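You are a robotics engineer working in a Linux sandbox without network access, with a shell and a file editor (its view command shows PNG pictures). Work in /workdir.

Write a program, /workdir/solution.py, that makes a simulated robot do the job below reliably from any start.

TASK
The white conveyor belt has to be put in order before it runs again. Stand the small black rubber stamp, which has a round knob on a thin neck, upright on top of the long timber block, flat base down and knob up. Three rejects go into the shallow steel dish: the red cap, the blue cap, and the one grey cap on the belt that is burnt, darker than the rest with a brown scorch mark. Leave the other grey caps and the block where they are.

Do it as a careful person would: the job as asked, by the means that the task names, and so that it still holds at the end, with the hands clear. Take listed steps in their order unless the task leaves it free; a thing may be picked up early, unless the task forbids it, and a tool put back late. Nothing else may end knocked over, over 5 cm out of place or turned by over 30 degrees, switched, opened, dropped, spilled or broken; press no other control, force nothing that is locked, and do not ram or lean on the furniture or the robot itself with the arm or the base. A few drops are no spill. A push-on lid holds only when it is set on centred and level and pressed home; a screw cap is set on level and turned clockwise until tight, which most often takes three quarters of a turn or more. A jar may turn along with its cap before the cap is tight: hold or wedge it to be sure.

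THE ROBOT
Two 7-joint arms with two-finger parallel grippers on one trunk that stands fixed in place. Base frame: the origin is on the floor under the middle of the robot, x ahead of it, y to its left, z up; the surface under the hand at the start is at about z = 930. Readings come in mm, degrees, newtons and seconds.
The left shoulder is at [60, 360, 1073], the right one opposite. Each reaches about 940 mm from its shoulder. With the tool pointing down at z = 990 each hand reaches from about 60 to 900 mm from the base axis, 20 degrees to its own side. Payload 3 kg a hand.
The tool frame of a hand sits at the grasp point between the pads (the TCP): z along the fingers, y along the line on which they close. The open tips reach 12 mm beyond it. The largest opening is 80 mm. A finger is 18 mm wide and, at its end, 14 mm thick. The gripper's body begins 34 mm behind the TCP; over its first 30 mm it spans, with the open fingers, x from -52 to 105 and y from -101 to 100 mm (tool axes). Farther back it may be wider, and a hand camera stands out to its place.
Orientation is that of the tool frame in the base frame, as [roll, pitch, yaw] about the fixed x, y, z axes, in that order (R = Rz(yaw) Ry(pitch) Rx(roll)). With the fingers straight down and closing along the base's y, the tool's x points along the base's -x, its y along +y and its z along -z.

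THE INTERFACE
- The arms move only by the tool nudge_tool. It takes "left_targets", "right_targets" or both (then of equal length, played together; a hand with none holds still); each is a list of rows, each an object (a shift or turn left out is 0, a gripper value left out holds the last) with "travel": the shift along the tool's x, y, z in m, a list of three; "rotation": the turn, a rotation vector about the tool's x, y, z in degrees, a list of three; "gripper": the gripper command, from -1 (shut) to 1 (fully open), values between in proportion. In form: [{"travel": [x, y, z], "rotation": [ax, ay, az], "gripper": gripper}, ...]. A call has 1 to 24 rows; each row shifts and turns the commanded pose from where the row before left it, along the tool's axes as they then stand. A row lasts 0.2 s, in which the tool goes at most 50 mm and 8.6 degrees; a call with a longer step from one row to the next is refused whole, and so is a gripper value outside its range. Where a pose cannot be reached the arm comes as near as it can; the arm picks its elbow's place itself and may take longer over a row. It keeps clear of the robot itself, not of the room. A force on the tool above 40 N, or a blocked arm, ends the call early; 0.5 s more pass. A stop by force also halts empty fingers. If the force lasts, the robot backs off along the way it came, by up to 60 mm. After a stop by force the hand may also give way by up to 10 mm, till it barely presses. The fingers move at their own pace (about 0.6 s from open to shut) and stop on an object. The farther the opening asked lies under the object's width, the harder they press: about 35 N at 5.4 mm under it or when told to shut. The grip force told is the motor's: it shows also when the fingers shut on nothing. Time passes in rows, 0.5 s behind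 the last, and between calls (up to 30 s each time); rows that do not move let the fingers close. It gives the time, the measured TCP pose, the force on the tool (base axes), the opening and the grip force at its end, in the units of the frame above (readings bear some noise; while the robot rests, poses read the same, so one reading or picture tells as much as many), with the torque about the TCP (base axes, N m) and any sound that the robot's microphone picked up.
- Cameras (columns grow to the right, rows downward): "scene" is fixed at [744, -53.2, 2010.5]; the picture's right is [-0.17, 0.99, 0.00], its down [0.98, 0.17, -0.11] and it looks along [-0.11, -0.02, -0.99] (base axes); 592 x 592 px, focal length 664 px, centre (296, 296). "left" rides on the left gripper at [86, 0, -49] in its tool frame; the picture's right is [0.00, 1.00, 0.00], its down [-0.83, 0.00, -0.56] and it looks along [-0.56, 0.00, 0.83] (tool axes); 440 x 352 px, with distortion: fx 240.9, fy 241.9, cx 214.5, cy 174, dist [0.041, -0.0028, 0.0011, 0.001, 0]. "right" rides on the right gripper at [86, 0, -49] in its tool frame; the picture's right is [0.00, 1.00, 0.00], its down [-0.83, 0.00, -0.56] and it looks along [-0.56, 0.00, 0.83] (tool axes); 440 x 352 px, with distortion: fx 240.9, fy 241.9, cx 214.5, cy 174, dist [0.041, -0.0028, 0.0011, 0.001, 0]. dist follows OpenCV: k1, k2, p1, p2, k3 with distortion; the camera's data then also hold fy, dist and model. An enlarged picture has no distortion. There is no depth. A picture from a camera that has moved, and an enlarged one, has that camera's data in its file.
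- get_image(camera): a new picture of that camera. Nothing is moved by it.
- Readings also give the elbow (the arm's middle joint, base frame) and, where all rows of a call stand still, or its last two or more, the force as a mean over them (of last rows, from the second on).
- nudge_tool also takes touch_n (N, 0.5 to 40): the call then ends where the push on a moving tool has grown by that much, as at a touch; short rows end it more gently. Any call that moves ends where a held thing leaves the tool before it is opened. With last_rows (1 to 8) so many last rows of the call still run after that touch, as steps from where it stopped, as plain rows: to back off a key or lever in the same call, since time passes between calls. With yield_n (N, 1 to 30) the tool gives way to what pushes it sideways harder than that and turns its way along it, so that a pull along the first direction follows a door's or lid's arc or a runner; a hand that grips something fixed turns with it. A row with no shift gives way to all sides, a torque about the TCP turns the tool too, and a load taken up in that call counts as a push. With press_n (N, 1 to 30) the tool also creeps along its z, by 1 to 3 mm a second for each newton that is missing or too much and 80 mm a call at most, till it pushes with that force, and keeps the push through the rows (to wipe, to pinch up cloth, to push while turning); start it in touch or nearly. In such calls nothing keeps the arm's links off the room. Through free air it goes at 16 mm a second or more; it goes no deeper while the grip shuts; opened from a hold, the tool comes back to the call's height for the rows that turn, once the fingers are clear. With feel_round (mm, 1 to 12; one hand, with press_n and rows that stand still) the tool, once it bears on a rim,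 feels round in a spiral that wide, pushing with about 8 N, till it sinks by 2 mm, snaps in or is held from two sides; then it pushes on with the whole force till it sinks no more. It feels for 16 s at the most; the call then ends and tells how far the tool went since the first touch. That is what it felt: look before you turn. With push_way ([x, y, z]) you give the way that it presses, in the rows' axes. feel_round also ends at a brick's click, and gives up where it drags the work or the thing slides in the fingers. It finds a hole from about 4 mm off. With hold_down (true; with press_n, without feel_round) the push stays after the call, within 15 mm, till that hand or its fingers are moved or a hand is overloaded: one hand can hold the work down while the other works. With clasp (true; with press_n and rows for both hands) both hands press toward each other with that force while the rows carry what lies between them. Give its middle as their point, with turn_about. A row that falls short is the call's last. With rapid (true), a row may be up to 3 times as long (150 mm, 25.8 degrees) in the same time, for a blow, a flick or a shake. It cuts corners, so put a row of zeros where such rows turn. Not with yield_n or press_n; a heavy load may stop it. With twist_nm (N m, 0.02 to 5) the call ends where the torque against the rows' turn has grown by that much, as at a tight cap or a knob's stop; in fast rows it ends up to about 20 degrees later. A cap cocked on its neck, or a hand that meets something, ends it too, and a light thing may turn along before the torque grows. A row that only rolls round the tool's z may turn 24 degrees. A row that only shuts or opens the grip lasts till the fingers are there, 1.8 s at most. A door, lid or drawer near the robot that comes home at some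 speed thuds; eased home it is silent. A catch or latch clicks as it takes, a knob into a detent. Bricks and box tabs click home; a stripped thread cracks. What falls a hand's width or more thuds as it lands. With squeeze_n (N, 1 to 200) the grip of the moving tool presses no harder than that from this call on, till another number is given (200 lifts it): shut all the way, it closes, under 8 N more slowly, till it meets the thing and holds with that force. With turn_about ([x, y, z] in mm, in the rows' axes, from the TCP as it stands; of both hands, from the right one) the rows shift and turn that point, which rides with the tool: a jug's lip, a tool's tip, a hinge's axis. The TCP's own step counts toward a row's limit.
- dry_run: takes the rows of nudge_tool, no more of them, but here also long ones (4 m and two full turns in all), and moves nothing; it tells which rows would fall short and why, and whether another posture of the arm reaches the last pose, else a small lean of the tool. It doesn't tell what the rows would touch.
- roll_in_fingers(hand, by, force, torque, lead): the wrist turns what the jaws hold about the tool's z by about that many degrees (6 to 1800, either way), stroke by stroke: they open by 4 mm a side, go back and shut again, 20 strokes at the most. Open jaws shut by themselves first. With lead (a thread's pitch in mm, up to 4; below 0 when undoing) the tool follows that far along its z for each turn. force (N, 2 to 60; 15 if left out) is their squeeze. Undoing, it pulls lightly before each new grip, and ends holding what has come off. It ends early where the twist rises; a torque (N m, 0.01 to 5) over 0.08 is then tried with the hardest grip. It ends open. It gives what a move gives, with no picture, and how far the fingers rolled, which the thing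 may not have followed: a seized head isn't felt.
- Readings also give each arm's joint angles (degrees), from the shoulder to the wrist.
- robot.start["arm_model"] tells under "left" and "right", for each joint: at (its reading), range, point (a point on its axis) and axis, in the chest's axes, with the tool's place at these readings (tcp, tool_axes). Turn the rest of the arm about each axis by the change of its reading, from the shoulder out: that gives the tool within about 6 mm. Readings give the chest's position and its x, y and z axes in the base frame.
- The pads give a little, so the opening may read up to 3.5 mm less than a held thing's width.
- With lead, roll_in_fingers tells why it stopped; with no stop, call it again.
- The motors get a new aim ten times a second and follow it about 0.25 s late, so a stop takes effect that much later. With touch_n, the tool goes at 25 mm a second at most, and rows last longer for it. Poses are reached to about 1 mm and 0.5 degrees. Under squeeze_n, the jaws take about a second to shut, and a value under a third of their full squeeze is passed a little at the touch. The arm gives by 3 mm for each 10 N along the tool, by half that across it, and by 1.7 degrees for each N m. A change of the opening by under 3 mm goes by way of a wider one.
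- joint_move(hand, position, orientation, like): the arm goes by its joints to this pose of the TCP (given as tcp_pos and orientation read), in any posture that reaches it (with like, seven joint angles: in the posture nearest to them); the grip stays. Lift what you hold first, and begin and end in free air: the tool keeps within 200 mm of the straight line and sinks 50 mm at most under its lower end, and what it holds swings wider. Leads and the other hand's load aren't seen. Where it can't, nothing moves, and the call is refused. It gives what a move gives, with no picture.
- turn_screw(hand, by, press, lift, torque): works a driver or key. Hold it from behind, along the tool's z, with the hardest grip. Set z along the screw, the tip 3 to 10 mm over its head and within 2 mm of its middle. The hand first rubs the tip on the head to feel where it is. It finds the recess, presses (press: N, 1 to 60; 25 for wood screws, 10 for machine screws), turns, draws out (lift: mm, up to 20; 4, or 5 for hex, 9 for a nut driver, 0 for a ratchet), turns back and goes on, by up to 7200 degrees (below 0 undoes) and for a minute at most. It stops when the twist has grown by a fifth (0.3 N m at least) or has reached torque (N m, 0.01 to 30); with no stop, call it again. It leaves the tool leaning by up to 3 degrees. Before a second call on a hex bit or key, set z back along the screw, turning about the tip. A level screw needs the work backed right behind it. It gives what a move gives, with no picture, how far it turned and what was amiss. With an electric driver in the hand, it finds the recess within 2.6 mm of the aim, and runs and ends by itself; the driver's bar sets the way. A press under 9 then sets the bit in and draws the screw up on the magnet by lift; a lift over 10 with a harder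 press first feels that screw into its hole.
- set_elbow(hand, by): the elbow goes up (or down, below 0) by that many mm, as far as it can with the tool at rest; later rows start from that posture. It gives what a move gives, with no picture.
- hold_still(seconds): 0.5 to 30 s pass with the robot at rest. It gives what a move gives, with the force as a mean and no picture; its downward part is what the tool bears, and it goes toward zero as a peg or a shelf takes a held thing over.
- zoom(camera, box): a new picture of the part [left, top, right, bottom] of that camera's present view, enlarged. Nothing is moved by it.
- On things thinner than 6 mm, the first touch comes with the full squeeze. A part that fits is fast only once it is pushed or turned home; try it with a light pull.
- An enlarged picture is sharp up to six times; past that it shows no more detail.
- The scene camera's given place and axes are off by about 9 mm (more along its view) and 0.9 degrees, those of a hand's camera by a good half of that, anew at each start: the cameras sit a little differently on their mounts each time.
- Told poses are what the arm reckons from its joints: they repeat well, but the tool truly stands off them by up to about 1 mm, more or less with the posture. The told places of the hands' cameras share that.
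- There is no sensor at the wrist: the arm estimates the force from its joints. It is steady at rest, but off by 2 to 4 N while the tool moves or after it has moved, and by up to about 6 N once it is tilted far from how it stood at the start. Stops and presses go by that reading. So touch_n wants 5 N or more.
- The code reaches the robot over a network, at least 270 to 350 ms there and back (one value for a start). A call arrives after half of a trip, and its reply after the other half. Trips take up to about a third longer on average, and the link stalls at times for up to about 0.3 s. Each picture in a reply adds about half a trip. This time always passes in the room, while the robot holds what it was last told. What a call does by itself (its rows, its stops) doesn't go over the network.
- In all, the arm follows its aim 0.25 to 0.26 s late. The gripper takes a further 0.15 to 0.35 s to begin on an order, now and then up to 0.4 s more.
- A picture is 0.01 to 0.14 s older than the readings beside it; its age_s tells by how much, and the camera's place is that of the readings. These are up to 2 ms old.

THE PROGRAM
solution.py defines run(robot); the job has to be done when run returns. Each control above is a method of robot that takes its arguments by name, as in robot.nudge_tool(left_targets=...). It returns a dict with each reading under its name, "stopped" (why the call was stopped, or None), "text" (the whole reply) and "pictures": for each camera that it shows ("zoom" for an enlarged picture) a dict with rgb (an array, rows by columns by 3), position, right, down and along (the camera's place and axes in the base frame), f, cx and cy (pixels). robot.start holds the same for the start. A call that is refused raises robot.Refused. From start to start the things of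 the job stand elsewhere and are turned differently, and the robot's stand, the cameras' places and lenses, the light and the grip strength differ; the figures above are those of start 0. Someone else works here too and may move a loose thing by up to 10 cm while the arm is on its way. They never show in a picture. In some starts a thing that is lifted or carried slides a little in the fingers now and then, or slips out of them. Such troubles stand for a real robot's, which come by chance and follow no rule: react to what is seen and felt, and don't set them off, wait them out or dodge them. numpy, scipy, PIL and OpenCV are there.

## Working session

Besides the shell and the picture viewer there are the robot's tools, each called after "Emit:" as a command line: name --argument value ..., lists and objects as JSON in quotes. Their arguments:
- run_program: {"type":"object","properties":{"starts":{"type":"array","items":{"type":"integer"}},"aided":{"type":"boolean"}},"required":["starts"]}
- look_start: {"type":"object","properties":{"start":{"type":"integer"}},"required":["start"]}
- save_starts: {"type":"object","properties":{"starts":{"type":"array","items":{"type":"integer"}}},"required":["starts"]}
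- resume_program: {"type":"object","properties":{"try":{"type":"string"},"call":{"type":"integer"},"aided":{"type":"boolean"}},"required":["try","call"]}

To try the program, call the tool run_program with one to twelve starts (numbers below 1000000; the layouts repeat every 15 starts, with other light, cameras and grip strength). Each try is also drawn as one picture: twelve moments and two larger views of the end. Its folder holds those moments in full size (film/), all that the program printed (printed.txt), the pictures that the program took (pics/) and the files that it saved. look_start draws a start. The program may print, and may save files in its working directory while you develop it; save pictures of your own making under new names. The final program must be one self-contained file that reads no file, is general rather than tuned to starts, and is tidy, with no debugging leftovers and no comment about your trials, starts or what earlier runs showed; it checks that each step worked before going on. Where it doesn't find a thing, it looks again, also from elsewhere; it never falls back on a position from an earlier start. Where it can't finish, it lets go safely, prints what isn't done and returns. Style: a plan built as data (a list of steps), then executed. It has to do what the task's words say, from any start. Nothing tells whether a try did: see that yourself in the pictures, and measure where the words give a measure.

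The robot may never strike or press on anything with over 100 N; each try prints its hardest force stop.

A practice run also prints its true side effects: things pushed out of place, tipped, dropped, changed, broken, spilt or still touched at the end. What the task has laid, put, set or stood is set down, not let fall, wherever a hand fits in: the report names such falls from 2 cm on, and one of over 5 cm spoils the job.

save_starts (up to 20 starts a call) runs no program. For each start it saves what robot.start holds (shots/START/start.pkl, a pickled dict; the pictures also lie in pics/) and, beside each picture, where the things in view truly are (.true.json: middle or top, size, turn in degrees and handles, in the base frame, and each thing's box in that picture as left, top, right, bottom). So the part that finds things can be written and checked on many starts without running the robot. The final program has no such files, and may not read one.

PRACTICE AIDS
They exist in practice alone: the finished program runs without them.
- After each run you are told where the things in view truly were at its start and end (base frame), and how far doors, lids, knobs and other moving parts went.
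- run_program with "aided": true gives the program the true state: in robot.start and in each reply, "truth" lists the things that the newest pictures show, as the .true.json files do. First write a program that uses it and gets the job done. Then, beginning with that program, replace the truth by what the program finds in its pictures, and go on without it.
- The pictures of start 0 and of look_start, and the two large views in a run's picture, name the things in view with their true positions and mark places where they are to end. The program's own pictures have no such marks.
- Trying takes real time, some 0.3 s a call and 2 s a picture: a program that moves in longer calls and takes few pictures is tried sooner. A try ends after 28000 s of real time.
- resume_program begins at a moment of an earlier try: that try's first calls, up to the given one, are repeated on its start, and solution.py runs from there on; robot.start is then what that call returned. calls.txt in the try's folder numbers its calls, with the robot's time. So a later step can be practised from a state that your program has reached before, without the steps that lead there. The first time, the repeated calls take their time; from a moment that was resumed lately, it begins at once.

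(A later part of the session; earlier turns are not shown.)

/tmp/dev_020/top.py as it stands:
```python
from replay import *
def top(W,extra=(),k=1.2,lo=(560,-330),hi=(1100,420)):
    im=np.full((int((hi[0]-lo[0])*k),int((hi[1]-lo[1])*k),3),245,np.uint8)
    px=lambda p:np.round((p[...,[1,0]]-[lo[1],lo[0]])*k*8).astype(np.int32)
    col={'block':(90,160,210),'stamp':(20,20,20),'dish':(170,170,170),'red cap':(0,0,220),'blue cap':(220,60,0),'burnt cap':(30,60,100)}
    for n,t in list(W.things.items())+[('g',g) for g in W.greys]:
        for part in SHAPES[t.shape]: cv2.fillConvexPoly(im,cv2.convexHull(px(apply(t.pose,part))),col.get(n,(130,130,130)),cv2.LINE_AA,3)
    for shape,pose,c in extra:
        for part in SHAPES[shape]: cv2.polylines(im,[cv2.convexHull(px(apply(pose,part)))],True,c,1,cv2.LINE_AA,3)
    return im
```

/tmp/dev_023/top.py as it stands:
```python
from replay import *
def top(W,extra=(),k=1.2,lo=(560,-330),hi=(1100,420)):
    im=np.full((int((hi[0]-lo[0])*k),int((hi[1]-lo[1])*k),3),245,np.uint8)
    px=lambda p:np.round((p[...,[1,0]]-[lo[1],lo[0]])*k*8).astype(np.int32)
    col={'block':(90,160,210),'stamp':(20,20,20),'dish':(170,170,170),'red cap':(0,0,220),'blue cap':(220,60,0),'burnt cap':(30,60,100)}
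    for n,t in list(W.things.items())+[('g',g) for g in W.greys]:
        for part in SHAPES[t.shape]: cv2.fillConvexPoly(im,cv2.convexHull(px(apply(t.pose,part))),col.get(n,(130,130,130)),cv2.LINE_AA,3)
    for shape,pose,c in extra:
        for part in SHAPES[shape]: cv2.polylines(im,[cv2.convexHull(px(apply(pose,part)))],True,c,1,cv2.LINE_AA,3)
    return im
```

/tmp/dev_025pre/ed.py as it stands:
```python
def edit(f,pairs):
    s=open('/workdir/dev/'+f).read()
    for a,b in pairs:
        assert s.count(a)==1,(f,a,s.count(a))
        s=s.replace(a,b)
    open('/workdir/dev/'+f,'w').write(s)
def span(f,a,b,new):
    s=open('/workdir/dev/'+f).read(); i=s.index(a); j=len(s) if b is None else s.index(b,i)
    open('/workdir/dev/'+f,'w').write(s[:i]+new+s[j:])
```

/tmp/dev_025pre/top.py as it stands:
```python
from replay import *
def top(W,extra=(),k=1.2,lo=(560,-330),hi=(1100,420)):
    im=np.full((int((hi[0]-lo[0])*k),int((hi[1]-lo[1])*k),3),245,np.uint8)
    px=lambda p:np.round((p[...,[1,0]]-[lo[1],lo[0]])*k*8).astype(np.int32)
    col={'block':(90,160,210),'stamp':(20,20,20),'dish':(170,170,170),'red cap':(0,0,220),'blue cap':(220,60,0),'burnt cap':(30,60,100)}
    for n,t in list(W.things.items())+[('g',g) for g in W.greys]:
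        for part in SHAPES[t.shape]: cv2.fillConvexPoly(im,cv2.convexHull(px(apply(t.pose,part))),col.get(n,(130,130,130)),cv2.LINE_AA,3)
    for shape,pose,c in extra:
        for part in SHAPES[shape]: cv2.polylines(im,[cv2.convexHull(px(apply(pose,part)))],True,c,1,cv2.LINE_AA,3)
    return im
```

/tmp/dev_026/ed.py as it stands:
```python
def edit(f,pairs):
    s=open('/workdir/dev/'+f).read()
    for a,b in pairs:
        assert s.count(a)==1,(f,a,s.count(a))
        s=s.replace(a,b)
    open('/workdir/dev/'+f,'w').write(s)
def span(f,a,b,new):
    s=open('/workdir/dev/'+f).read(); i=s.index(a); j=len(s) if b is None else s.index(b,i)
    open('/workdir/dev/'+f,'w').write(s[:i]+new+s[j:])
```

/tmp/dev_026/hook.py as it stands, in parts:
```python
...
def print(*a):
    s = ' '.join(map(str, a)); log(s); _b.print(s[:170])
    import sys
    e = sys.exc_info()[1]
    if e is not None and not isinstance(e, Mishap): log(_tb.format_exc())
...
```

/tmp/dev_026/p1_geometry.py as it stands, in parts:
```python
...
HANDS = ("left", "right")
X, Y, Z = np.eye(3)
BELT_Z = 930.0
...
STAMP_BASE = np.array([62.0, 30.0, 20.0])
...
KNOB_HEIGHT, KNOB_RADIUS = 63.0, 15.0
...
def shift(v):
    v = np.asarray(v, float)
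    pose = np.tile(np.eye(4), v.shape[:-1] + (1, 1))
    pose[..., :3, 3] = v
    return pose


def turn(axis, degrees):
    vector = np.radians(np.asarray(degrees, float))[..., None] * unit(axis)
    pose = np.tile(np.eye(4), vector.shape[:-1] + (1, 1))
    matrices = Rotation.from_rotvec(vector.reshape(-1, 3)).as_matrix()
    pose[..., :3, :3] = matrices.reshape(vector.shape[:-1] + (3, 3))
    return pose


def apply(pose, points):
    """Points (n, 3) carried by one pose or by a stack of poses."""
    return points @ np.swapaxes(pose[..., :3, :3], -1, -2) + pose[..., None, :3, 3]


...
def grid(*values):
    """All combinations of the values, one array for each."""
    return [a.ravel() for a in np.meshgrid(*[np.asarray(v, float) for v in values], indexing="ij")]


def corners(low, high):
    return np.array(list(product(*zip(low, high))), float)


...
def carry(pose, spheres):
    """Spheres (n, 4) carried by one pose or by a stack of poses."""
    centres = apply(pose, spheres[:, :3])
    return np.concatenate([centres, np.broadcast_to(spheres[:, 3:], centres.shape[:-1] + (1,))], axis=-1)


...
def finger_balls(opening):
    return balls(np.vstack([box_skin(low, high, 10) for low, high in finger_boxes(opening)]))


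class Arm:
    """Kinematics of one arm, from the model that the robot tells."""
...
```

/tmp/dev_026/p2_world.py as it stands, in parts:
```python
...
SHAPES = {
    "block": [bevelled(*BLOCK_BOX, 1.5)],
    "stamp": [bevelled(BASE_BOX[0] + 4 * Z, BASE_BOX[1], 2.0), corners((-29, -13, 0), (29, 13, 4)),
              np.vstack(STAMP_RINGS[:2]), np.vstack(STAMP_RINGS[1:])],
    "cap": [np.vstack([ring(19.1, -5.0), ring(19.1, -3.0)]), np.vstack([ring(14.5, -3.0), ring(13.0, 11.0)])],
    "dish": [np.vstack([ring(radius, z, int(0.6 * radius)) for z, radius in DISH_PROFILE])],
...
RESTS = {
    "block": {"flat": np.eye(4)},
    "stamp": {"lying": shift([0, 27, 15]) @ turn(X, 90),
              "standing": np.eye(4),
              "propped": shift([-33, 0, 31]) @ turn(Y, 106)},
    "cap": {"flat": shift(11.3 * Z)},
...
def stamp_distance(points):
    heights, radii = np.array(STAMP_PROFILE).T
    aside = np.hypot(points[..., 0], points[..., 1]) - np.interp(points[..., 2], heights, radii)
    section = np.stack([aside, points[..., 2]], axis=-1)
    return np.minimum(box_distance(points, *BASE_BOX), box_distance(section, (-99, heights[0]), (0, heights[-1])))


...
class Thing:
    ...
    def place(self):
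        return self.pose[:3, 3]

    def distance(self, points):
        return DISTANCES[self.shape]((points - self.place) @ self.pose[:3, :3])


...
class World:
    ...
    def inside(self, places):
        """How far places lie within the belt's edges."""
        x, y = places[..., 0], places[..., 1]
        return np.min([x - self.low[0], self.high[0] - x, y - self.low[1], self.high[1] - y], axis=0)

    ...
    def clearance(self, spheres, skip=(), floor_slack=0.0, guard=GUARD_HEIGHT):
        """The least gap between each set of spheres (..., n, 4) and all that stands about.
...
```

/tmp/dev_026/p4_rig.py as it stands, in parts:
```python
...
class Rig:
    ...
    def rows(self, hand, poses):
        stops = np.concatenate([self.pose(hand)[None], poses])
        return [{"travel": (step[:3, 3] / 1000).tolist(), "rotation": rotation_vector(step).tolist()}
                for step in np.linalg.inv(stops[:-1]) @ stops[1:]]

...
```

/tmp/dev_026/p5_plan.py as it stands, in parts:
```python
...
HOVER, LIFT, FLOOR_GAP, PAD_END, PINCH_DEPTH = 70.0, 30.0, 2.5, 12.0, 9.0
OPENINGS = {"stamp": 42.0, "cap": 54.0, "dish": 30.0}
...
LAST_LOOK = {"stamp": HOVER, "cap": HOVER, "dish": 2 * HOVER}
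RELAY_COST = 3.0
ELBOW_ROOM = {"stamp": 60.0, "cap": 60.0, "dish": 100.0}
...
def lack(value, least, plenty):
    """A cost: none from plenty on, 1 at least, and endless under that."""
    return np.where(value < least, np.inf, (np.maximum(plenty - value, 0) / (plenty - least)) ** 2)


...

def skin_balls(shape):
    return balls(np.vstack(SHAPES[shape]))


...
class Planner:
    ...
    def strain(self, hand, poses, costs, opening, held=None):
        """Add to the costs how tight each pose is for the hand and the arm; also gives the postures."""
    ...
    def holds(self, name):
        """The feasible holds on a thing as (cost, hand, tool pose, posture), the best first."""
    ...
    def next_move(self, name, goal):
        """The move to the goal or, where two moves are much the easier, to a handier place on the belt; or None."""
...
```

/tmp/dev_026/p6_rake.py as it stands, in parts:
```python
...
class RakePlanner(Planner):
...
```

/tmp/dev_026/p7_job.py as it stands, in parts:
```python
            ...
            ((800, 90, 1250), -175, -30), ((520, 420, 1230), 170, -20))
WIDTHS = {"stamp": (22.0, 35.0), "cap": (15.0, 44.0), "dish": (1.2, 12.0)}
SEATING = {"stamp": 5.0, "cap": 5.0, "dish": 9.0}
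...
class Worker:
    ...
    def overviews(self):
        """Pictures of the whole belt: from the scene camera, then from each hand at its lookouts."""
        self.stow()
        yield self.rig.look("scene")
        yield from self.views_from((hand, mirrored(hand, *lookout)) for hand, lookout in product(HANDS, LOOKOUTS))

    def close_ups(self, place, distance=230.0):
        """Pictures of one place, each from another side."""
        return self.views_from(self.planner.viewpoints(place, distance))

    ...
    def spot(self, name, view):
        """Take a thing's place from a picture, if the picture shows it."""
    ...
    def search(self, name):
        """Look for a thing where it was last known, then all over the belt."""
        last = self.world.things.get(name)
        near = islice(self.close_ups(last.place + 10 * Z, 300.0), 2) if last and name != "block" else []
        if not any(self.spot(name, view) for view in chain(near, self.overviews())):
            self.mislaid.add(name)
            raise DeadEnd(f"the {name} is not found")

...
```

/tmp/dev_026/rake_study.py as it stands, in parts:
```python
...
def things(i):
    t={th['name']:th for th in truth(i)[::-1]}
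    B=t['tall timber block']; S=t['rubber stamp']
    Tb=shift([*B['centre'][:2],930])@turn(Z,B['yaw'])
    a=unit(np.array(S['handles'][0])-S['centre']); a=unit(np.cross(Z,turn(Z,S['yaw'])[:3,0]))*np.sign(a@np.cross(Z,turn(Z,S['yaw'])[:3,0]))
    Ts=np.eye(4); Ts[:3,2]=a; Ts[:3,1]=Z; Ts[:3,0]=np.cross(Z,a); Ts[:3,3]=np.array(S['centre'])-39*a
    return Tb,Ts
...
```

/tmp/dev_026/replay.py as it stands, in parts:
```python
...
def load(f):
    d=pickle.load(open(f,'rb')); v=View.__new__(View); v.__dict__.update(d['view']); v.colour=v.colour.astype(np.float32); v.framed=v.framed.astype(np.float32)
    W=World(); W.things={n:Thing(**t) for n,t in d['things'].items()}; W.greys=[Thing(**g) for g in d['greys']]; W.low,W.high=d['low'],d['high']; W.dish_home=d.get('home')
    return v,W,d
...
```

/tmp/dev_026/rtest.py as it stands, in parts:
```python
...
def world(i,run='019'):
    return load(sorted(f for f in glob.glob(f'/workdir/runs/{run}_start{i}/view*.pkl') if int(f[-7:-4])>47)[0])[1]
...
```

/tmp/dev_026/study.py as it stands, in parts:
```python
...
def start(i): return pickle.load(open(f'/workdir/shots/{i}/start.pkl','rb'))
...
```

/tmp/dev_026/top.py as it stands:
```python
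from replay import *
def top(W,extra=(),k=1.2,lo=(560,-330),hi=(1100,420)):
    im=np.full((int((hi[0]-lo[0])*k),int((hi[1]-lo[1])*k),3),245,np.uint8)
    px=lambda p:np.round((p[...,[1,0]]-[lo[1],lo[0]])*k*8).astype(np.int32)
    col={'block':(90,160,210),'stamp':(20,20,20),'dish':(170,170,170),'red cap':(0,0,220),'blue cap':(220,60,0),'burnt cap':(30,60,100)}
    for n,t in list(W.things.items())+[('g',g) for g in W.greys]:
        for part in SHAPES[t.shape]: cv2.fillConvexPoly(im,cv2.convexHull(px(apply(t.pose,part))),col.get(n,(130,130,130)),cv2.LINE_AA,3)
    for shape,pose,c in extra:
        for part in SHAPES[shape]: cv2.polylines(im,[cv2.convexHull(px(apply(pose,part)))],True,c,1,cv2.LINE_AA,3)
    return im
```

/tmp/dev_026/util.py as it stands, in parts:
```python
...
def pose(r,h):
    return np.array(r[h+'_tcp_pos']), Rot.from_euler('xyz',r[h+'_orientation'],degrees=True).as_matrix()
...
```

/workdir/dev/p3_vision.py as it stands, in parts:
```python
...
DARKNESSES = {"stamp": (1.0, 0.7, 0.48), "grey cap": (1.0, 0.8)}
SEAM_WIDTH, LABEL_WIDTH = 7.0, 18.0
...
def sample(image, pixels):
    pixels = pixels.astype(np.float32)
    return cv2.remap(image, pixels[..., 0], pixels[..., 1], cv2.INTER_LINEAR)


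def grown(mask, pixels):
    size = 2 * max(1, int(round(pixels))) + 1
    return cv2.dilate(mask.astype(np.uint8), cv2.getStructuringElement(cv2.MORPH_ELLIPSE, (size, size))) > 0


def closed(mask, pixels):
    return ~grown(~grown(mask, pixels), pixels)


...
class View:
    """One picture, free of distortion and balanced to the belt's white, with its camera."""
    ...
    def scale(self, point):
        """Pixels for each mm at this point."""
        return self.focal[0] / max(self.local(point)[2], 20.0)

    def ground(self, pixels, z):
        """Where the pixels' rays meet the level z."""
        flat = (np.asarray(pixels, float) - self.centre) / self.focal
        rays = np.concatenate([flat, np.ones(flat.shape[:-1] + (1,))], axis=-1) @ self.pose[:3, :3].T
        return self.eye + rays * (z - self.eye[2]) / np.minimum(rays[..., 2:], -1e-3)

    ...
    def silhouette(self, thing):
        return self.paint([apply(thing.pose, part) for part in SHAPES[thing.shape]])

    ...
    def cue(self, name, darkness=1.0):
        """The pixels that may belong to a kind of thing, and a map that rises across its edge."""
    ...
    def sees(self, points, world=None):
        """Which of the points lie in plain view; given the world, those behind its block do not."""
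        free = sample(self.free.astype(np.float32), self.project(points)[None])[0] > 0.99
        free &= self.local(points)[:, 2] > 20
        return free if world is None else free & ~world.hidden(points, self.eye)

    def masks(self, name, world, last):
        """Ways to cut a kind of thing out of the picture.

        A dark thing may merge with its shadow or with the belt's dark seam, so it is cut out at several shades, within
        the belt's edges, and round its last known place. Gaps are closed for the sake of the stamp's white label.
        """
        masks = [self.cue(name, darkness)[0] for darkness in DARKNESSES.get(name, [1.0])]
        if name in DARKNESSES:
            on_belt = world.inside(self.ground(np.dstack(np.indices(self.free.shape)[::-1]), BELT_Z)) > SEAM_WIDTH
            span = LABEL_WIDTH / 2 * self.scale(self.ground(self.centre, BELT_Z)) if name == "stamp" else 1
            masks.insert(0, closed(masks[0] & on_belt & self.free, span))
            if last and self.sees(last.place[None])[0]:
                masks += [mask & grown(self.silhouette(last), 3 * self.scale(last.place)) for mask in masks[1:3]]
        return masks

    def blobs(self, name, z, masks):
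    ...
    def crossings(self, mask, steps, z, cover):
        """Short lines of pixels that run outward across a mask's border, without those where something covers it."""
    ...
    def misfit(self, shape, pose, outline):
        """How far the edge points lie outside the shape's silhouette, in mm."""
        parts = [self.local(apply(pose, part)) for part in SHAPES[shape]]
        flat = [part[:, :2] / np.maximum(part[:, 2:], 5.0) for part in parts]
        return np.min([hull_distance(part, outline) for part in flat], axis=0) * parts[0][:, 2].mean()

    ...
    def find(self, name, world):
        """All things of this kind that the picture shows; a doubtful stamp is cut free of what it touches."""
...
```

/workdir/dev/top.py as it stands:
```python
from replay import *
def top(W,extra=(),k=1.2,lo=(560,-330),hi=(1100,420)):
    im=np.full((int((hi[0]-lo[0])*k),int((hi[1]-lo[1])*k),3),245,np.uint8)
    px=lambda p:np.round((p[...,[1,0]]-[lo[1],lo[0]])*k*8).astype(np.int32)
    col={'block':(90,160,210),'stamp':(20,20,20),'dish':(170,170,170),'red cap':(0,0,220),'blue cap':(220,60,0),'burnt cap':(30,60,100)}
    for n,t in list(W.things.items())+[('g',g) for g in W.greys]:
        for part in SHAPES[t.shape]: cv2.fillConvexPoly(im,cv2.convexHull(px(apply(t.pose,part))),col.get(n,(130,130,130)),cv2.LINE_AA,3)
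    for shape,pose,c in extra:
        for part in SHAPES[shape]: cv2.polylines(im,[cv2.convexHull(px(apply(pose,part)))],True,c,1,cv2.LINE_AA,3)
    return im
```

```bash
cd /workdir/dev; cat > /tmp/e.py <<'EOF'
from ed import edit,span
span('p3_vision.py','''        if name in DARKNESSES:
            on_belt''','''        return masks
''','''        if name in DARKNESSES:
            regions = [world.inside(self.ground(np.dstack(np.indices(self.free.shape)[::-1]), BELT_Z)) > SEAM_WIDTH]
            if last and self.sees(last.place[None])[0]:
                regions.append(grown(self.silhouette(last), 3 * self.scale(last.place)))
                masks += [mask & regions[-1] for mask in masks[:2]]
            span = LABEL_WIDTH / 2 * self.scale(self.ground(self.centre, BELT_Z)) if name == "stamp" else 1
            masks += [closed(masks[0] & region & self.free, span) for region in regions]
''')
EOF
./py /tmp/e.py
cat > v_tmp.py <<'EOF'
from top import *
import sys
for f in sorted(glob.glob('/workdir/runs/026_start154/view*.pkl')):
    n=int(f[-7:-4])
    if not 60<n<120: continue
    v,W,d=load(f); t0=time.time()
    print(n,v.camera,[(t.place.round(),t.rest,round(t.quality,2)) for t in v.find('stamp',W)],'%.1fs'%(time.time()-t0))
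EOF
OMP_NUM_THREADS=1 ./py v_tmp.py; ls ../runs/026_start154 | head -20; ls ../runs/026_start154/film
```

```text
69 left [(array([ 551., -112.,  945.]), 'lying', 0.73)] 2.1s
78 left [] 5.7s
83 scene [(array([ 550., -112.,  945.]), 'lying', 0.78)] 5.9s
87 left [] 1.1s
90 left [] 4.6s
93 left [] 1.3s
96 left [] 0.1s
99 left [] 1.8s
107 right [] 5.4s
110 right [(array([ 550., -111.,  945.]), 'lying', 0.81)] 5.6s
113 right [] 8.1s
116 right [] 0.1s
119 right [] 2.7s
calls.txt
film
film.png
log.txt
pics
printed.txt
solution.py
trace.pkl
view004.pkl
view008.pkl
view011.pkl
view014.pkl
view017.pkl
view020.pkl
view028.pkl
view031.pkl
view034.pkl
view037.pkl
view040.pkl
view045.pkl
00_0s.png
01_43s.png
02_102s.png
03_165s.png
04_252s.png
05_378s.png
06_507s.png
07_687s.png
08_825s.png
09_1003s.png
10_1141s.png
11_1299s.png
```

```bash
cd /workdir/dev; cat > v_tmp.py <<'EOF'
from top import *
import sys
def parts(self,name,thing,blob,cover):
    points, scale = apply(thing.pose, np.vstack(SHAPES[thing.shape])), self.scale(thing.place)
    model, margin = self.silhouette(thing), max(2 * scale, 2.0)
    lines = self.crossings(model, np.array([-margin, margin + 1]), points[:, 2].mean(), cover)
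    crisp = (np.diff(sample(self.cue(name)[1], lines), axis=1) < -0.07).mean()
    snug = (np.abs(self.misfit(thing.shape, thing.pose, thing.outline)) < max(1.5, 0.8 / scale)).mean()
    filled = (model & self.free & grown(blob, margin)).sum() / (model & self.free).sum()
    spilt = (blob & ~grown(model, margin)).sum() / blob.sum()
    return 'filled %.2f spilt %.2f crisp %.2f snug %.2f shown %.2f'%(filled,spilt,crisp,snug,self.sees(points, cover).mean())
r0=View.rate
def rate(self,name,thing,blob,cover):
    q=r0(self,name,thing,blob,cover)
    if q>0.45: print('    ',thing.rest,thing.place.round(),'%.2f'%q,parts(self,name,thing,blob,cover))
    return q
View.rate=rate
for n in (69,78,83,107,113):
    v,W,d=load('/workdir/runs/026_start154/view%03d.pkl'%n); t0=time.time()
    print(n,v.camera,[(t.place.round(),t.rest,round(t.quality,2)) for t in v.find('stamp',W)],'%.1fs'%(time.time()-t0))
EOF
OMP_NUM_THREADS=1 ./py v_tmp.py
```

```text
     lying [ 551. -112.  945.] 0.73 filled 0.94 spilt 0.02 crisp 0.84 snug 0.78 shown 1.00
69 left [(array([ 551., -112.,  945.]), 'lying', 0.73)] 2.5s
     lying [ 551. -111.  945.] 0.59 filled 0.84 spilt 0.02 crisp 0.88 snug 0.56 shown 1.00
     lying [ 550. -112.  945.] 0.55 filled 0.82 spilt 0.00 crisp 0.88 snug 0.47 shown 1.00
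     lying [ 551. -111.  945.] 0.59 filled 0.84 spilt 0.02 crisp 0.88 snug 0.56 shown 1.00
     lying [ 551. -111.  945.] 0.64 filled 0.92 spilt 0.00 crisp 0.85 snug 0.57 shown 1.00
78 left [] 5.8s
     lying [ 550. -112.  945.] 0.78 filled 0.97 spilt 0.00 crisp 0.80 snug 0.86 shown 1.00
83 scene [(array([ 550., -112.,  945.]), 'lying', 0.78)] 5.6s
     lying [ 554. -103.  945.] 0.45 filled 0.86 spilt 0.07 crisp 0.79 snug 0.32 shown 0.98
107 right [] 5.1s
     lying [ 551. -111.  945.] 0.58 filled 0.83 spilt 0.00 crisp 0.79 snug 0.64 shown 1.00
     lying [ 551. -111.  945.] 0.58 filled 0.83 spilt 0.00 crisp 0.79 snug 0.64 shown 1.00
     lying [ 551. -112.  945.] 0.65 filled 0.93 spilt 0.00 crisp 0.78 snug 0.65 shown 1.00
113 right [] 8.0s
```

View /workdir/runs/026_start154/film/02_102s.png

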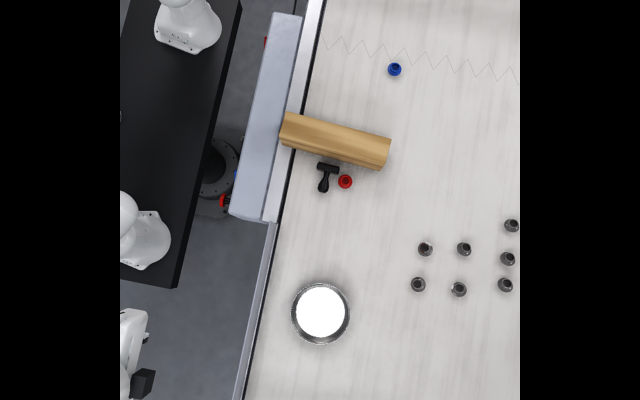

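```bash
cd /workdir/dev; cat study.py | head -30; cat > v_tmp.py <<'EOF'
from top import *
import study
v,W,d=load('/workdir/runs/026_start154/view110.pkl'); W.things['stamp']=v.find('stamp',W)[0]
st=study.start(4); arms={h:Arm(h,st) for h in HANDS}; P=RakePlanner(arms,W)
print({n:t.place.round() for n,t in W.things.items()}, apply(W.things['stamp'].pose,KNOB_HEIGHT*Z[None]))
for n in ('stamp','red cap'):
    print(n,[(round(c,1),h) for c,h,_,_ in P.holds(n)][:5])
print(P.next_move('stamp','block'))
EOF
OMP_NUM_THREADS=1 ./py v_tmp.py
```

```text
import sys; sys.path.insert(0,'/workdir/dev')
import pickle,json,time
from p1_geometry import *
def start(i): return pickle.load(open(f'/workdir/shots/{i}/start.pkl','rb'))
def truth(i): return json.load(open(f'/workdir/shots/{i}/pics/000_scene.true.json'))['things']
def tcp(r,h):
    T=shift(r[h+'_tcp_pos']); T[:3,:3]=Rotation.from_euler('xyz',r[h+'_orientation'],degrees=True).as_matrix(); return T
if __name__=='__main__':
    s=start(0)
    for h in HANDS:
        a=Arm(h,s); print(a.span,a.wrist_aside,a.wrist_behind)
        for i in (1,2,3):
            r=start(i); T=a.forward(np.array([r[h+'_joint angles']]))[0][0]; print(gap(T,tcp(r,h)))
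        rng=np.random.default_rng(0); n=1000
        P=shift(np.c_[rng.uniform(450,950,n),a.side*rng.uniform(-50,450,n),rng.uniform(940,1200,n)])@turn(Z,rng.uniform(-60,60,n))@turn(Y,-rng.uniform(-20,80,n))@DOWN@turn(Z,rng.uniform(0,360,n))
        t=time.time(); q,ok=a.solve(P); sl=a.slack(P); print(time.time()-t, ok[sl>5].mean(), ok[(sl>1)&(sl<10)].mean(), ok[sl<-1].mean())
        bad=(~ok)&(sl>5); print(np.round(q[bad][:8]))
{'block': array([580.,  -3., 930.]), 'stamp': array([ 550., -111.,  945.]), 'red cap': array([628., -95., 941.]), 'blue cap': array([706., 246., 941.]), 'dish': array([ 628., -444.,  930.]), 'burnt cap': array([ 870., -235.,  941.])} [[493.1 -84.5 945. ]]
stamp []
red cap [(np.float64(1.4), 'right'), (np.float64(1.6), 'right'), (np.float64(1.8), 'right'), (np.float64(1.9), 'right'), (np.float64(2.2), 'right')]
None
```

```bash
cd /workdir/dev; cat > gtest.py <<'EOF'
from top import *
import study,sys
def worlds():
    out={}
    for run in sorted(glob.glob('/workdir/runs/02[2-6]_start*')):
        s=int(run.split('start')[1]); fs=sorted(glob.glob(run+'/view*.pkl'))
        for f in fs:
            if int(f[-7:-4])>40:
                v,W,d=load(f)
                if 'burnt cap' in W.things: out[s%15]=W; break
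    return out
def variants(thing):
    out={}
    spin, lean, flip = grid(np.arange(0, 360, 5), np.arange(-48, 79, 6), [0, 180])
    out['knob']=(thing.pose @ shift(KNOB_HEIGHT * Z) @ turn(Z, spin) @ turn(Y, 90 + lean) @ turn(Z, flip),42)
    spin, lean, skew,flip = grid(np.arange(0, 360, 15), np.arange(-60, 79, 12),[-30,-15,15,30], [0, 180])
    out['skew']=(thing.pose @ shift(KNOB_HEIGHT * Z) @ turn(Z, spin) @ turn(Y, 90 + lean) @ turn(Z, flip+skew),42)
    spin, lean, flip = grid(np.arange(0, 360, 5), np.arange(-60, 61, 10), [0, 180])
    out['neck']=(thing.pose @ shift(35 * Z) @ turn(Z, spin) @ turn(Y, 90 + lean/4) @ turn(Z, flip),36)
    end,lean,skew,flip=grid([-22,22],np.arange(-60,61,10),[-20,0,20],[0,180])
    out['A']=(thing.pose @ shift(np.outer(end,X)+10*Z) @ turn(Z,lean)@ turn(X,90) @ turn(Z,flip+skew),36)
    lean,skew,flip=grid(np.arange(-70,71,10),[-15,0,15],[0,180])
    out['B']=(thing.pose @ shift(12*Z) @ turn(X,90+lean) @ turn(Z,90+flip+skew),78)
    return out
def feasible(P,thing,poses,opening):
    costs = 6 * poses[:, 2, 1] ** 2 + lack(-poses[:, 2, 2], 0.15, 0.5)
    wide = opening / 2 + 14
    tips = apply(poses, corners((-9, -wide, PAD_END), (9, wide, PAD_END)))
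    rise = np.maximum(thing.floor + FLOOR_GAP - tips[..., 2].min(axis=1), 0)
    upward = poses[:, 2, :3] * [1, 0, 1]
    offset = upward * (rise / np.maximum((upward ** 2).sum(axis=1), 1e-3))[:, None]
    poses=poses@shift(offset); costs=costs + 2 * lack(PAD_END + offset[:, 2], 3, 9)
    return min(P.strain(h,poses,costs,opening,'stamp')[0].min() for h in HANDS)
if __name__=='__main__':
    Ws=worlds(); rng=np.random.default_rng(int(sys.argv[1])); rows=[]
    v,W,d=load('/workdir/runs/026_start154/view110.pkl'); W.things['stamp']=v.find('stamp',W)[0]
    P=RakePlanner({h:Arm(h,study.start(4)) for h in HANDS},W); print({k:round(float(feasible(P,W.things['stamp'],*a)),1) for k,a in variants(W.things['stamp']).items()})
    for i,W in sorted(Ws.items()):
        P=RakePlanner({h:Arm(h,study.start(i)) for h in HANDS},W); s0=W.things['stamp']; a=s0.place.copy(); b=W.things['block'].place
        if i in (1,5,10,13): a=a+ (np.array([60,np.sign(a[1])*360,a[2]])-a)*0.2
        n=0
        while n<12:
            p=a+(b-a)*rng.choice([0,0,rng.uniform(0,1),1])+rng.normal(0,45,3); th=Thing('stamp',shift([p[0],p[1],BELT_Z])@turn(Z,rng.uniform(0,360))@RESTS['stamp']['lying'],'lying')
            if W.clearance(carry(th.pose,skin_balls('stamp')),['stamp'],floor_slack=99)<0: continue
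            n+=1; W.things['stamp']=th; V=variants(th); r={'knob':feasible(P,th,*V['knob'])}
            if not np.isfinite(r['knob']):
                r.update({k:feasible(P,th,*V[k]) for k in V if k!='knob'}); print(i,th.place.round(),'block %.0f edge %.0f'%(W.things['block'].distance(apply(th.pose,63*Z[None]))[0],W.inside(apply(th.pose,63*Z[None]))[0]),{k:round(float(x),1) for k,x in r.items() if np.isfinite(x)},flush=True)
            rows.append(r)
    print(len(rows),sum(np.isfinite(r['knob']) for r in rows))
EOF
OMP_NUM_THREADS=1 ./py gtest.py 1 > /tmp/g1.txt & OMP_NUM_THREADS=1 ./py gtest.py 2 > /tmp/g2.txt; wait; cat /tmp/g1.txt /tmp/g2.txt
```

```text
{'knob': inf, 'skew': inf, 'neck': inf, 'A': inf, 'B': inf}
0 [823. 134. 945.] block 57 edge 371 {'A': 0.0}
0 [730. 132. 945.] block 46 edge 377 {'A': 0.0}
0 [786. 172. 945.] block 73 edge 340 {'skew': 0.6, 'neck': 4.6, 'A': 0.1, 'B': 0.9}
0 [751. 122. 945.] block 70 edge 350 {'A': 0.0}
0 [745. 134. 945.] block 21 edge 402 {'A': 0.9, 'B': 1.2}
1 [777. 195. 945.] block 33 edge 296 {'skew': 2.9, 'A': 0.0, 'B': 1.9}
2 [ 854. -110.  945.] block 75 edge 490 {'A': 0.3}
2 [936. -86. 945.] block 18 edge 448 {}
2 [ 812. -117.  945.] block 68 edge 449 {'A': 0.1}
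2 [ 831. -171.  945.] block 71 edge 345 {'skew': 1.1, 'neck': 6.1, 'A': 0.0, 'B': 3.8}
2 [854. -97. 945.] block 76 edge 483 {'A': 2.4}
2 [902. -92. 945.] block 70 edge 431 {'skew': 0.4}
3 [765. -47. 945.] block 64 edge 463 {'A': 0.0}
3 [929. 104. 945.] block 21 edge 421 {}
3 [733. -16. 945.] block 34 edge 463 {'skew': 3.3, 'A': 0.0, 'B': 2.5}
3 [949. -12. 945.] block 17 edge 468 {}
4 [ 518. -119.  945.] block 148 edge 28 {'A': 4.1}
4 [530. -74. 945.] block 32 edge 117 {}
4 [534.  83. 945.] block 18 edge 112 {'A': 3.3}
4 [562. -50. 945.] block 73 edge 60 {}
4 [ 587. -133.  945.] block 65 edge 57 {'A': 0.7, 'B': 3.2}
4 [510. -74. 945.] block 98 edge 57 {}
5 [959. 107. 945.] block 17 edge 342 {}
5 [740. 153. 945.] block 75 edge 317 {'skew': 0.7, 'neck': 5.2, 'A': 0.0, 'B': 0.9}
5 [763. 184. 945.] block 48 edge 357 {'skew': 0.6, 'A': 0.0, 'B': 0.0}
6 [611.  51. 945.] block 97 edge 77 {}
6 [733.  27. 945.] block 60 edge 153 {'A': 0.2}
6 [679.  30. 945.] block 42 edge 94 {'A': 0.2}
6 [724.  27. 945.] block 36 edge 135 {'A': 0.0}
6 [681.  77. 945.] block 39 edge 97 {'skew': 3.4, 'A': 0.0, 'B': 5.2}
7 [876. 332. 945.] block 26 edge 198 {'A': 0.0}
7 [843. 291. 945.] block 65 edge 326 {'A': 0.0}
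7 [818. 301. 945.] block 25 edge 329 {'A': 1.1, 'B': 0.0}
7 [873. 332. 945.] block 19 edge 206 {'A': 0.1}
7 [852. 301. 945.] block 54 edge 217 {'A': 0.0}
7 [824. 285. 945.] block 79 edge 230 {'skew': 1.4, 'A': 0.0}
8 [630. 266. 945.] block 28 edge 217 {'skew': 6.0, 'A': 0.8, 'B': 0.2}
8 [671. 236. 945.] block 64 edge 197 {'skew': 2.1, 'A': 2.2}
8 [661. 317. 945.] block 24 edge 245 {'skew': 6.9, 'neck': 1.3, 'A': 2.7, 'B': 0.0}
8 [573. 262. 945.] block 140 edge 53 {'skew': 0.6, 'neck': 5.4, 'A': 0.0, 'B': 0.0}
9 [802. 205. 945.] block 67 edge 375 {'skew': 0.9, 'A': 1.6}
9 [890. 277. 945.] block 56 edge 386 {'skew': 2.8, 'A': 0.1}
9 [849. 238. 945.] block 16 edge 372 {'A': 0.1}
9 [886. 239. 945.] block 30 edge 410 {}
9 [945. 234. 945.] block 100 edge 339 {}
9 [887. 234. 945.] block 57 edge 385 {}
9 [911. 250. 945.] block 55 edge 387 {}
9 [926. 260. 945.] block 32 edge 410 {'A': 1.5}
10 [748.  90. 945.] block 64 edge 328 {'skew': 0.6, 'A': 0.0, 'B': 0.2}
10 [787. 138. 945.] block 47 edge 374 {'skew': 0.6, 'A': 0.0, 'B': 0.0}
11 [784.  66. 945.] block 23 edge 400 {'skew': 3.5, 'B': 0.1}
11 [791.  36. 945.] block 23 edge 427 {}
11 [800.  42. 945.] block 72 edge 431 {'A': 0.1}
11 [ 862. -119.  945.] block 47 edge 374 {}
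11 [817.  34. 945.] block 26 edge 333 {'A': 0.1}
11 [913.  90. 945.] block 59 edge 434 {'A': 1.9}
11 [774.  52. 945.] block 30 edge 406 {'A': 1.9}
12 [740. -44. 945.] block 66 edge 476 {'skew': 1.4, 'A': 0.0, 'B': 2.3}
12 [811. -47. 945.] block 49 edge 548 {'A': 2.1}
12 [885. -23. 945.] block 74 edge 587 {'A': 3.2}
12 [838. -46. 945.] block 21 edge 567 {'B': 3.6}
12 [867. -42. 945.] block 23 edge 573 {}
13 [672.  91. 945.] block 75 edge 300 {'A': 0.0}
13 [671.  98. 945.] block 87 edge 285 {'skew': 1.2, 'A': 0.0}
14 [834. 272. 945.] block 62 edge 247 {'A': 0.2}
14 [923.  75. 945.] block 28 edge 382 {}
14 [903. 101. 945.] block 31 edge 413 {}
14 [918. 288. 945.] block 17 edge 308 {'A': 1.3}
14 [854. 282. 945.] block 18 edge 300 {}
14 [817. 323. 945.] block 70 edge 253 {'skew': 2.0, 'neck': 3.9, 'A': 0.1, 'B': 0.2}
14 [809. 106. 945.] block 44 edge 348 {}
14 [866. 271. 945.] block 33 edge 283 {'A': 0.3}
180 108
{'knob': inf, 'skew': inf, 'neck': inf, 'A': inf, 'B': inf}
0 [760. 114. 945.] block 42 edge 373 {'A': 0.0}
0 [724. 137. 945.] block 22 edge 407 {'skew': 1.9, 'A': 4.4, 'B': 0.1}
0 [684.  95. 945.] block 30 edge 401 {'A': 0.0}
0 [839. -58. 945.] block 52 edge 450 {'A': 0.4}
0 [762. 137. 945.] block 29 edge 396 {'skew': 6.0, 'A': 0.0}
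0 [738. -31. 945.] block 66 edge 463 {'skew': 1.3, 'A': 3.1}
1 [712. 139. 945.] block 72 edge 287 {'skew': 0.7, 'neck': 2.5, 'A': 0.0, 'B': 0.0}
2 [1019. -109.  945.] block 50 edge 533 {}
2 [906. -90. 945.] block 47 edge 423 {}
2 [884. -88. 945.] block 78 edge 508 {}
2 [ 845. -101.  945.] block 23 edge 478 {}
2 [ 823. -145.  945.] block 91 edge 460 {'A': 0.1}
2 [ 879. -140.  945.] block 17 edge 436 {}
3 [770.  22. 945.] block 60 edge 435 {'skew': 0.6, 'A': 1.3}
3 [ 778. -105.  945.] block 25 edge 479 {'skew': 2.1, 'A': 1.1, 'B': 0.0}
3 [766. -38. 945.] block 52 edge 471 {'A': 0.0}
3 [912.  54. 945.] block 34 edge 388 {}
3 [877. 104. 945.] block 83 edge 327 {'skew': 3.5}
4 [555. -63. 945.] block 86 edge 50 {}
4 [528. -92. 945.] block 120 edge 34 {}
4 [ 572. -133.  945.] block 94 edge 34 {'neck': 3.5}
4 [ 560. -156.  945.] block 63 edge 117 {'neck': 0.4, 'A': 0.0, 'B': 1.7}
4 [ 554. -115.  945.] block 142 edge 79 {'skew': 3.8}
4 [557. -75. 945.] block 77 edge 127 {}
4 [519. -50. 945.] block 80 edge 41 {}
4 [ 574. -145.  945.] block 163 edge 63 {'skew': 0.9, 'A': 0.0, 'B': 0.6}
4 [ 561. -111.  945.] block 25 edge 50 {'B': 3.4}
5 [796. 152. 945.] block 49 edge 303 {'A': 0.0}
5 [982. 172. 945.] block 22 edge 386 {}
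5 [790. 185. 945.] block 23 edge 386 {'A': 0.0, 'B': 3.6}
5 [772. 172. 945.] block 30 edge 325 {'skew': 1.6, 'A': 0.0, 'B': 0.0}
6 [566.  95. 945.] block 74 edge 101 {}
6 [710.  32. 945.] block 73 edge 139 {'skew': 0.8, 'A': 0.5}
6 [740.  18. 945.] block 44 edge 156 {'A': 0.2}
6 [675.  42. 945.] block 47 edge 211 {'A': 0.2}
6 [751.  72. 945.] block 49 edge 166 {'skew': 1.3, 'A': 0.0}
6 [ 682. -139.  945.] block 67 edge 93 {'A': 0.3}
6 [695.  43. 945.] block 61 edge 231 {'A': 0.0}
6 [703.  36. 945.] block 53 edge 118 {'A': 0.0}
6 [696.  75. 945.] block 55 edge 107 {'A': 0.0}
7 [883. 314. 945.] block 56 edge 198 {'skew': 0.9, 'A': 0.2}
7 [847. 316. 945.] block 34 edge 322 {'A': 0.0}
7 [988.  76. 945.] block 120 edge 451 {}
7 [903. 368. 945.] block 50 edge 254 {'A': 0.1}
7 [750. 216. 945.] block 73 edge 320 {'skew': 0.8, 'A': 0.0, 'B': 2.1}
8 [684. 271. 945.] block 26 edge 185 {'A': 1.1}
8 [592. 206. 945.] block 76 edge 154 {'A': 0.0}
8 [630. 193. 945.] block 36 edge 194 {'A': 0.8}
8 [643. 314. 945.] block 70 edge 220 {'skew': 2.1, 'A': 0.0, 'B': 2.7}
8 [662. 341. 945.] block 76 edge 170 {'skew': 3.0, 'A': 0.0, 'B': 4.8}
8 [812. 175. 945.] block 19 edge 280 {}
8 [684. 287. 945.] block 65 edge 160 {'A': 0.1}
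9 [880. 228. 945.] block 50 edge 389 {}
9 [803. 282. 945.] block 49 edge 393 {'skew': 0.1, 'neck': 1.7, 'A': 0.0, 'B': 0.0}
9 [906. 264. 945.] block 71 edge 371 {}
9 [897. 268. 945.] block 78 edge 364 {}
9 [824. 248. 945.] block 52 edge 334 {'A': 0.0}
9 [988. 261. 945.] block 50 edge 390 {}
9 [838. 259. 945.] block 74 edge 367 {'A': 1.2}
9 [834.  87. 945.] block 71 edge 452 {'A': 3.2}
9 [930. 267. 945.] block 25 edge 416 {'A': 3.4}
10 [787. 154. 945.] block 71 edge 373 {'skew': 0.4, 'neck': 5.0, 'A': 0.0, 'B': 1.0}
10 [825. 164. 945.] block 21 edge 424 {'A': 1.7, 'B': 0.3}
10 [862. 148. 945.] block 33 edge 404 {'A': 0.0}
10 [858. 186. 945.] block 61 edge 396 {'A': 0.0}
11 [815.  94. 945.] block 64 edge 445 {'skew': 2.1, 'A': 5.4, 'B': 0.5}
11 [739.  24. 945.] block 69 edge 367 {'skew': 1.4, 'A': 4.4}
11 [822.  61. 945.] block 26 edge 449 {}
11 [832.  88. 945.] block 45 edge 371 {'skew': 1.0, 'neck': 5.3, 'A': 0.0}
11 [745.  61. 945.] block 32 edge 279 {'skew': 5.4, 'A': 2.0}
11 [846.  60. 945.] block 37 edge 368 {'A': 0.0}
11 [787.  54. 945.] block 66 edge 425 {'A': 0.0}
11 [895.  30. 945.] block 87 edge 487 {}
12 [716. -11. 945.] block 20 edge 442 {'skew': 7.6, 'A': 1.8, 'B': 0.1}
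12 [885.  87. 945.] block 68 edge 465 {}
12 [910. -33. 945.] block 63 edge 548 {}
12 [846. -32. 945.] block 35 edge 583 {'A': 4.8}
12 [815. -13. 945.] block 33 edge 551 {'A': 0.3}
12 [759.  10. 945.] block 29 edge 495 {'A': 0.0}
12 [ 948. -106.  945.] block 33 edge 562 {'A': 3.4}
12 [914. 179. 945.] block 38 edge 490 {}
13 [673. 167. 945.] block 21 edge 351 {'skew': 2.0, 'A': 0.0, 'B': 0.1}
13 [675. 148. 945.] block 62 edge 312 {'A': 0.0}
13 [699. 104. 945.] block 21 edge 352 {'A': 0.1}
13 [845. 167. 945.] block 71 edge 398 {}
13 [714.  66. 945.] block 19 edge 356 {'A': 0.1}
14 [797. 251. 945.] block 70 edge 259 {'skew': 1.5, 'A': 0.4}
14 [956. 339. 945.] block 33 edge 277 {'A': 4.4}
14 [826. 244. 945.] block 62 edge 263 {'skew': 2.2, 'A': 2.5}
14 [847. 294. 945.] block 91 edge 248 {'skew': 5.0, 'A': 1.2}
14 [835. 249. 945.] block 71 edge 253 {'skew': 2.2}
180 89
```

```bash
cd /workdir/dev; cat > /tmp/e.py <<'EOF'
from ed import edit,span
edit('p5_plan.py',[
('''def skin_balls(shape):''','''def stamp_holds():
    """Tool poses in the stamp's frame, with costs and labels: on the knob and, at need, across an end of the base."""
    spin, lean, flip = grid(np.arange(0, 360, 5), np.arange(-48, 79, 6), [0, 180])
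    knob = shift(KNOB_HEIGHT * Z) @ turn(Z, spin) @ turn(Y, 90 + lean) @ turn(Z, flip)
    end, around, side = grid([-28, -24, 24, 28], np.arange(0, 360, 10), [0, 180])
    base = shift(np.outer(end, X) + STAMP_BASE[2] / 2 * Z) @ turn(Z, around) @ turn(X, 90) @ turn(Z, side)
    fingers = np.vstack([finger_balls(STAMP_BASE[2] + 8), finger_balls(OPENINGS["stamp"])])
    room = stamp_distance(carry(base, fingers)[..., :3]).min(axis=1)
    return (np.concatenate([knob, base]), np.r_[((lean - 22) / 50) ** 2, BASE_HOLD_COST + 2 * lack(room, 2, 4)
                                                + (np.abs(end) > 25)],
            np.r_[lean + flip, 1000 + side + np.sign(end)])


def skin_balls(shape):'''),
('''            spin, lean, flip = grid(np.arange(0, 360, 5), np.arange(-48, 79, 6), [0, 180])
            poses = thing.pose @ shift(KNOB_HEIGHT * Z) @ turn(Z, spin) @ turn(Y, 90 + lean) @ turn(Z, flip)
            costs = 6 * poses[:, 2, 1] ** 2 + lack(-poses[:, 2, 2], 0.15, 0.5) + ((lean - 22) / 50) ** 2
            labels = lean + flip
''','''            poses, costs, labels = stamp_holds()
            poses = thing.pose @ poses
            costs += 6 * poses[:, 2, 1] ** 2 + lack(-poses[:, 2, 2], 0.15, 0.5)
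'''),
('RELAY_COST = 3.0','RELAY_COST, BASE_HOLD_COST = 3.0, 3.0'),
])
edit('p7_job.py',[('"stamp": (22.0, 35.0)','"stamp": (15.0, 35.0)'),
('''        near = islice(self.close_ups(last.place + 10 * Z, 300.0), 2) if last and name != "block" else []
        if not any(self.spot(name, view) for view in chain(near, self.overviews())):
            self.mislaid.add(name)
''','''        near = self.close_ups(last.place + 10 * Z, 300.0) if last and name != "block" else []
        if not any(self.spot(name, view) for view in chain(islice(near, 2), self.overviews(), near)):
            self.mislaid.add(name)
'''),
])
EOF
./py /tmp/e.py
cat > gtest2.py <<'EOF'
from gtest import *
import p5_plan
Ws=worlds(); rng=np.random.default_rng(int(sys.argv[1])); rows=[]
def skewed(thing,P):
    poses,costs,labels=stamp_holds(); b=poses[(labels>900)&np.isfinite(costs)]
    return feasible(P,thing,np.concatenate([thing.pose@b@turn(Z,s) for s in (-18,-9,9,18)]),42)
for i,W in sorted(Ws.items()):
    P=RakePlanner({h:Arm(h,study.start(i)) for h in HANDS},W); s0=W.things['stamp']; a=s0.place.copy(); b=W.things['block'].place
    print(i,'start',[round(float(c),1) for c,*_ in P.holds('stamp')[:1]])
    if i in (1,5,10,13): a=a+ (np.array([60,np.sign(a[1])*360,a[2]])-a)*0.2
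    n=0
    while n<12:
        p=a+(b-a)*rng.choice([0,0,rng.uniform(0,1),1])+rng.normal(0,45,3); th=Thing('stamp',shift([p[0],p[1],BELT_Z])@turn(Z,rng.uniform(0,360))@RESTS['stamp']['lying'],'lying')
        if W.clearance(carry(th.pose,skin_balls('stamp')),['stamp'],floor_slack=99)<0: continue
        n+=1; W.things['stamp']=th; H=P.holds('stamp'); z=[(np.linalg.inv(th.pose)@g)[2,3] for _,_,g,_ in H]
        rows.append('knob' if any(q>30 for q in z) else 'base' if z else 'skew' if np.isfinite(skewed(th,P)) else 'none')
print({k:rows.count(k) for k in set(rows)})
EOF
OMP_NUM_THREADS=1 ./py gtest2.py 1 > /tmp/g1.txt & OMP_NUM_THREADS=1 ./py gtest2.py 2 > /tmp/g2.txt; wait; cat /tmp/g1.txt; tail -1 /tmp/g2.txt; ./py -c "
from p7_job import *
p,c,l=stamp_holds(); b=l>900
print(np.isfinite(c[b]).sum(), b.sum()); print(np.round(c[b].reshape(4,36,2)[2:,:,0],1))"
```

```text
0 start [0.0]
1 start []
2 start [4.2]
3 start [0.0]
4 start [4.5]
5 start []
6 start [0.0]
7 start [0.0]
8 start [0.2]
9 start [1.5]
10 start []
11 start [0.1]
12 start [0.0]
13 start []
14 start [0.1]
{'knob': 108, 'skew': 7, 'base': 44, 'none': 21}
{'knob': 89, 'base': 52, 'skew': 8, 'none': 31}
124 288
[[3.2 inf inf inf inf inf inf inf inf inf inf inf inf inf inf inf inf inf
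  3.2 3.  3.  inf inf inf inf inf 4.8 inf 4.8 inf inf inf inf inf 3.  3. ]
 [4.  4.  4.1 inf inf inf inf inf inf inf inf inf inf inf inf inf 4.1 4.
  4.  4.  4.  4.  4.1 4.7 4.5 4.  4.  4.  4.  4.  4.5 4.7 4.1 4.  4.  4. ]]
```

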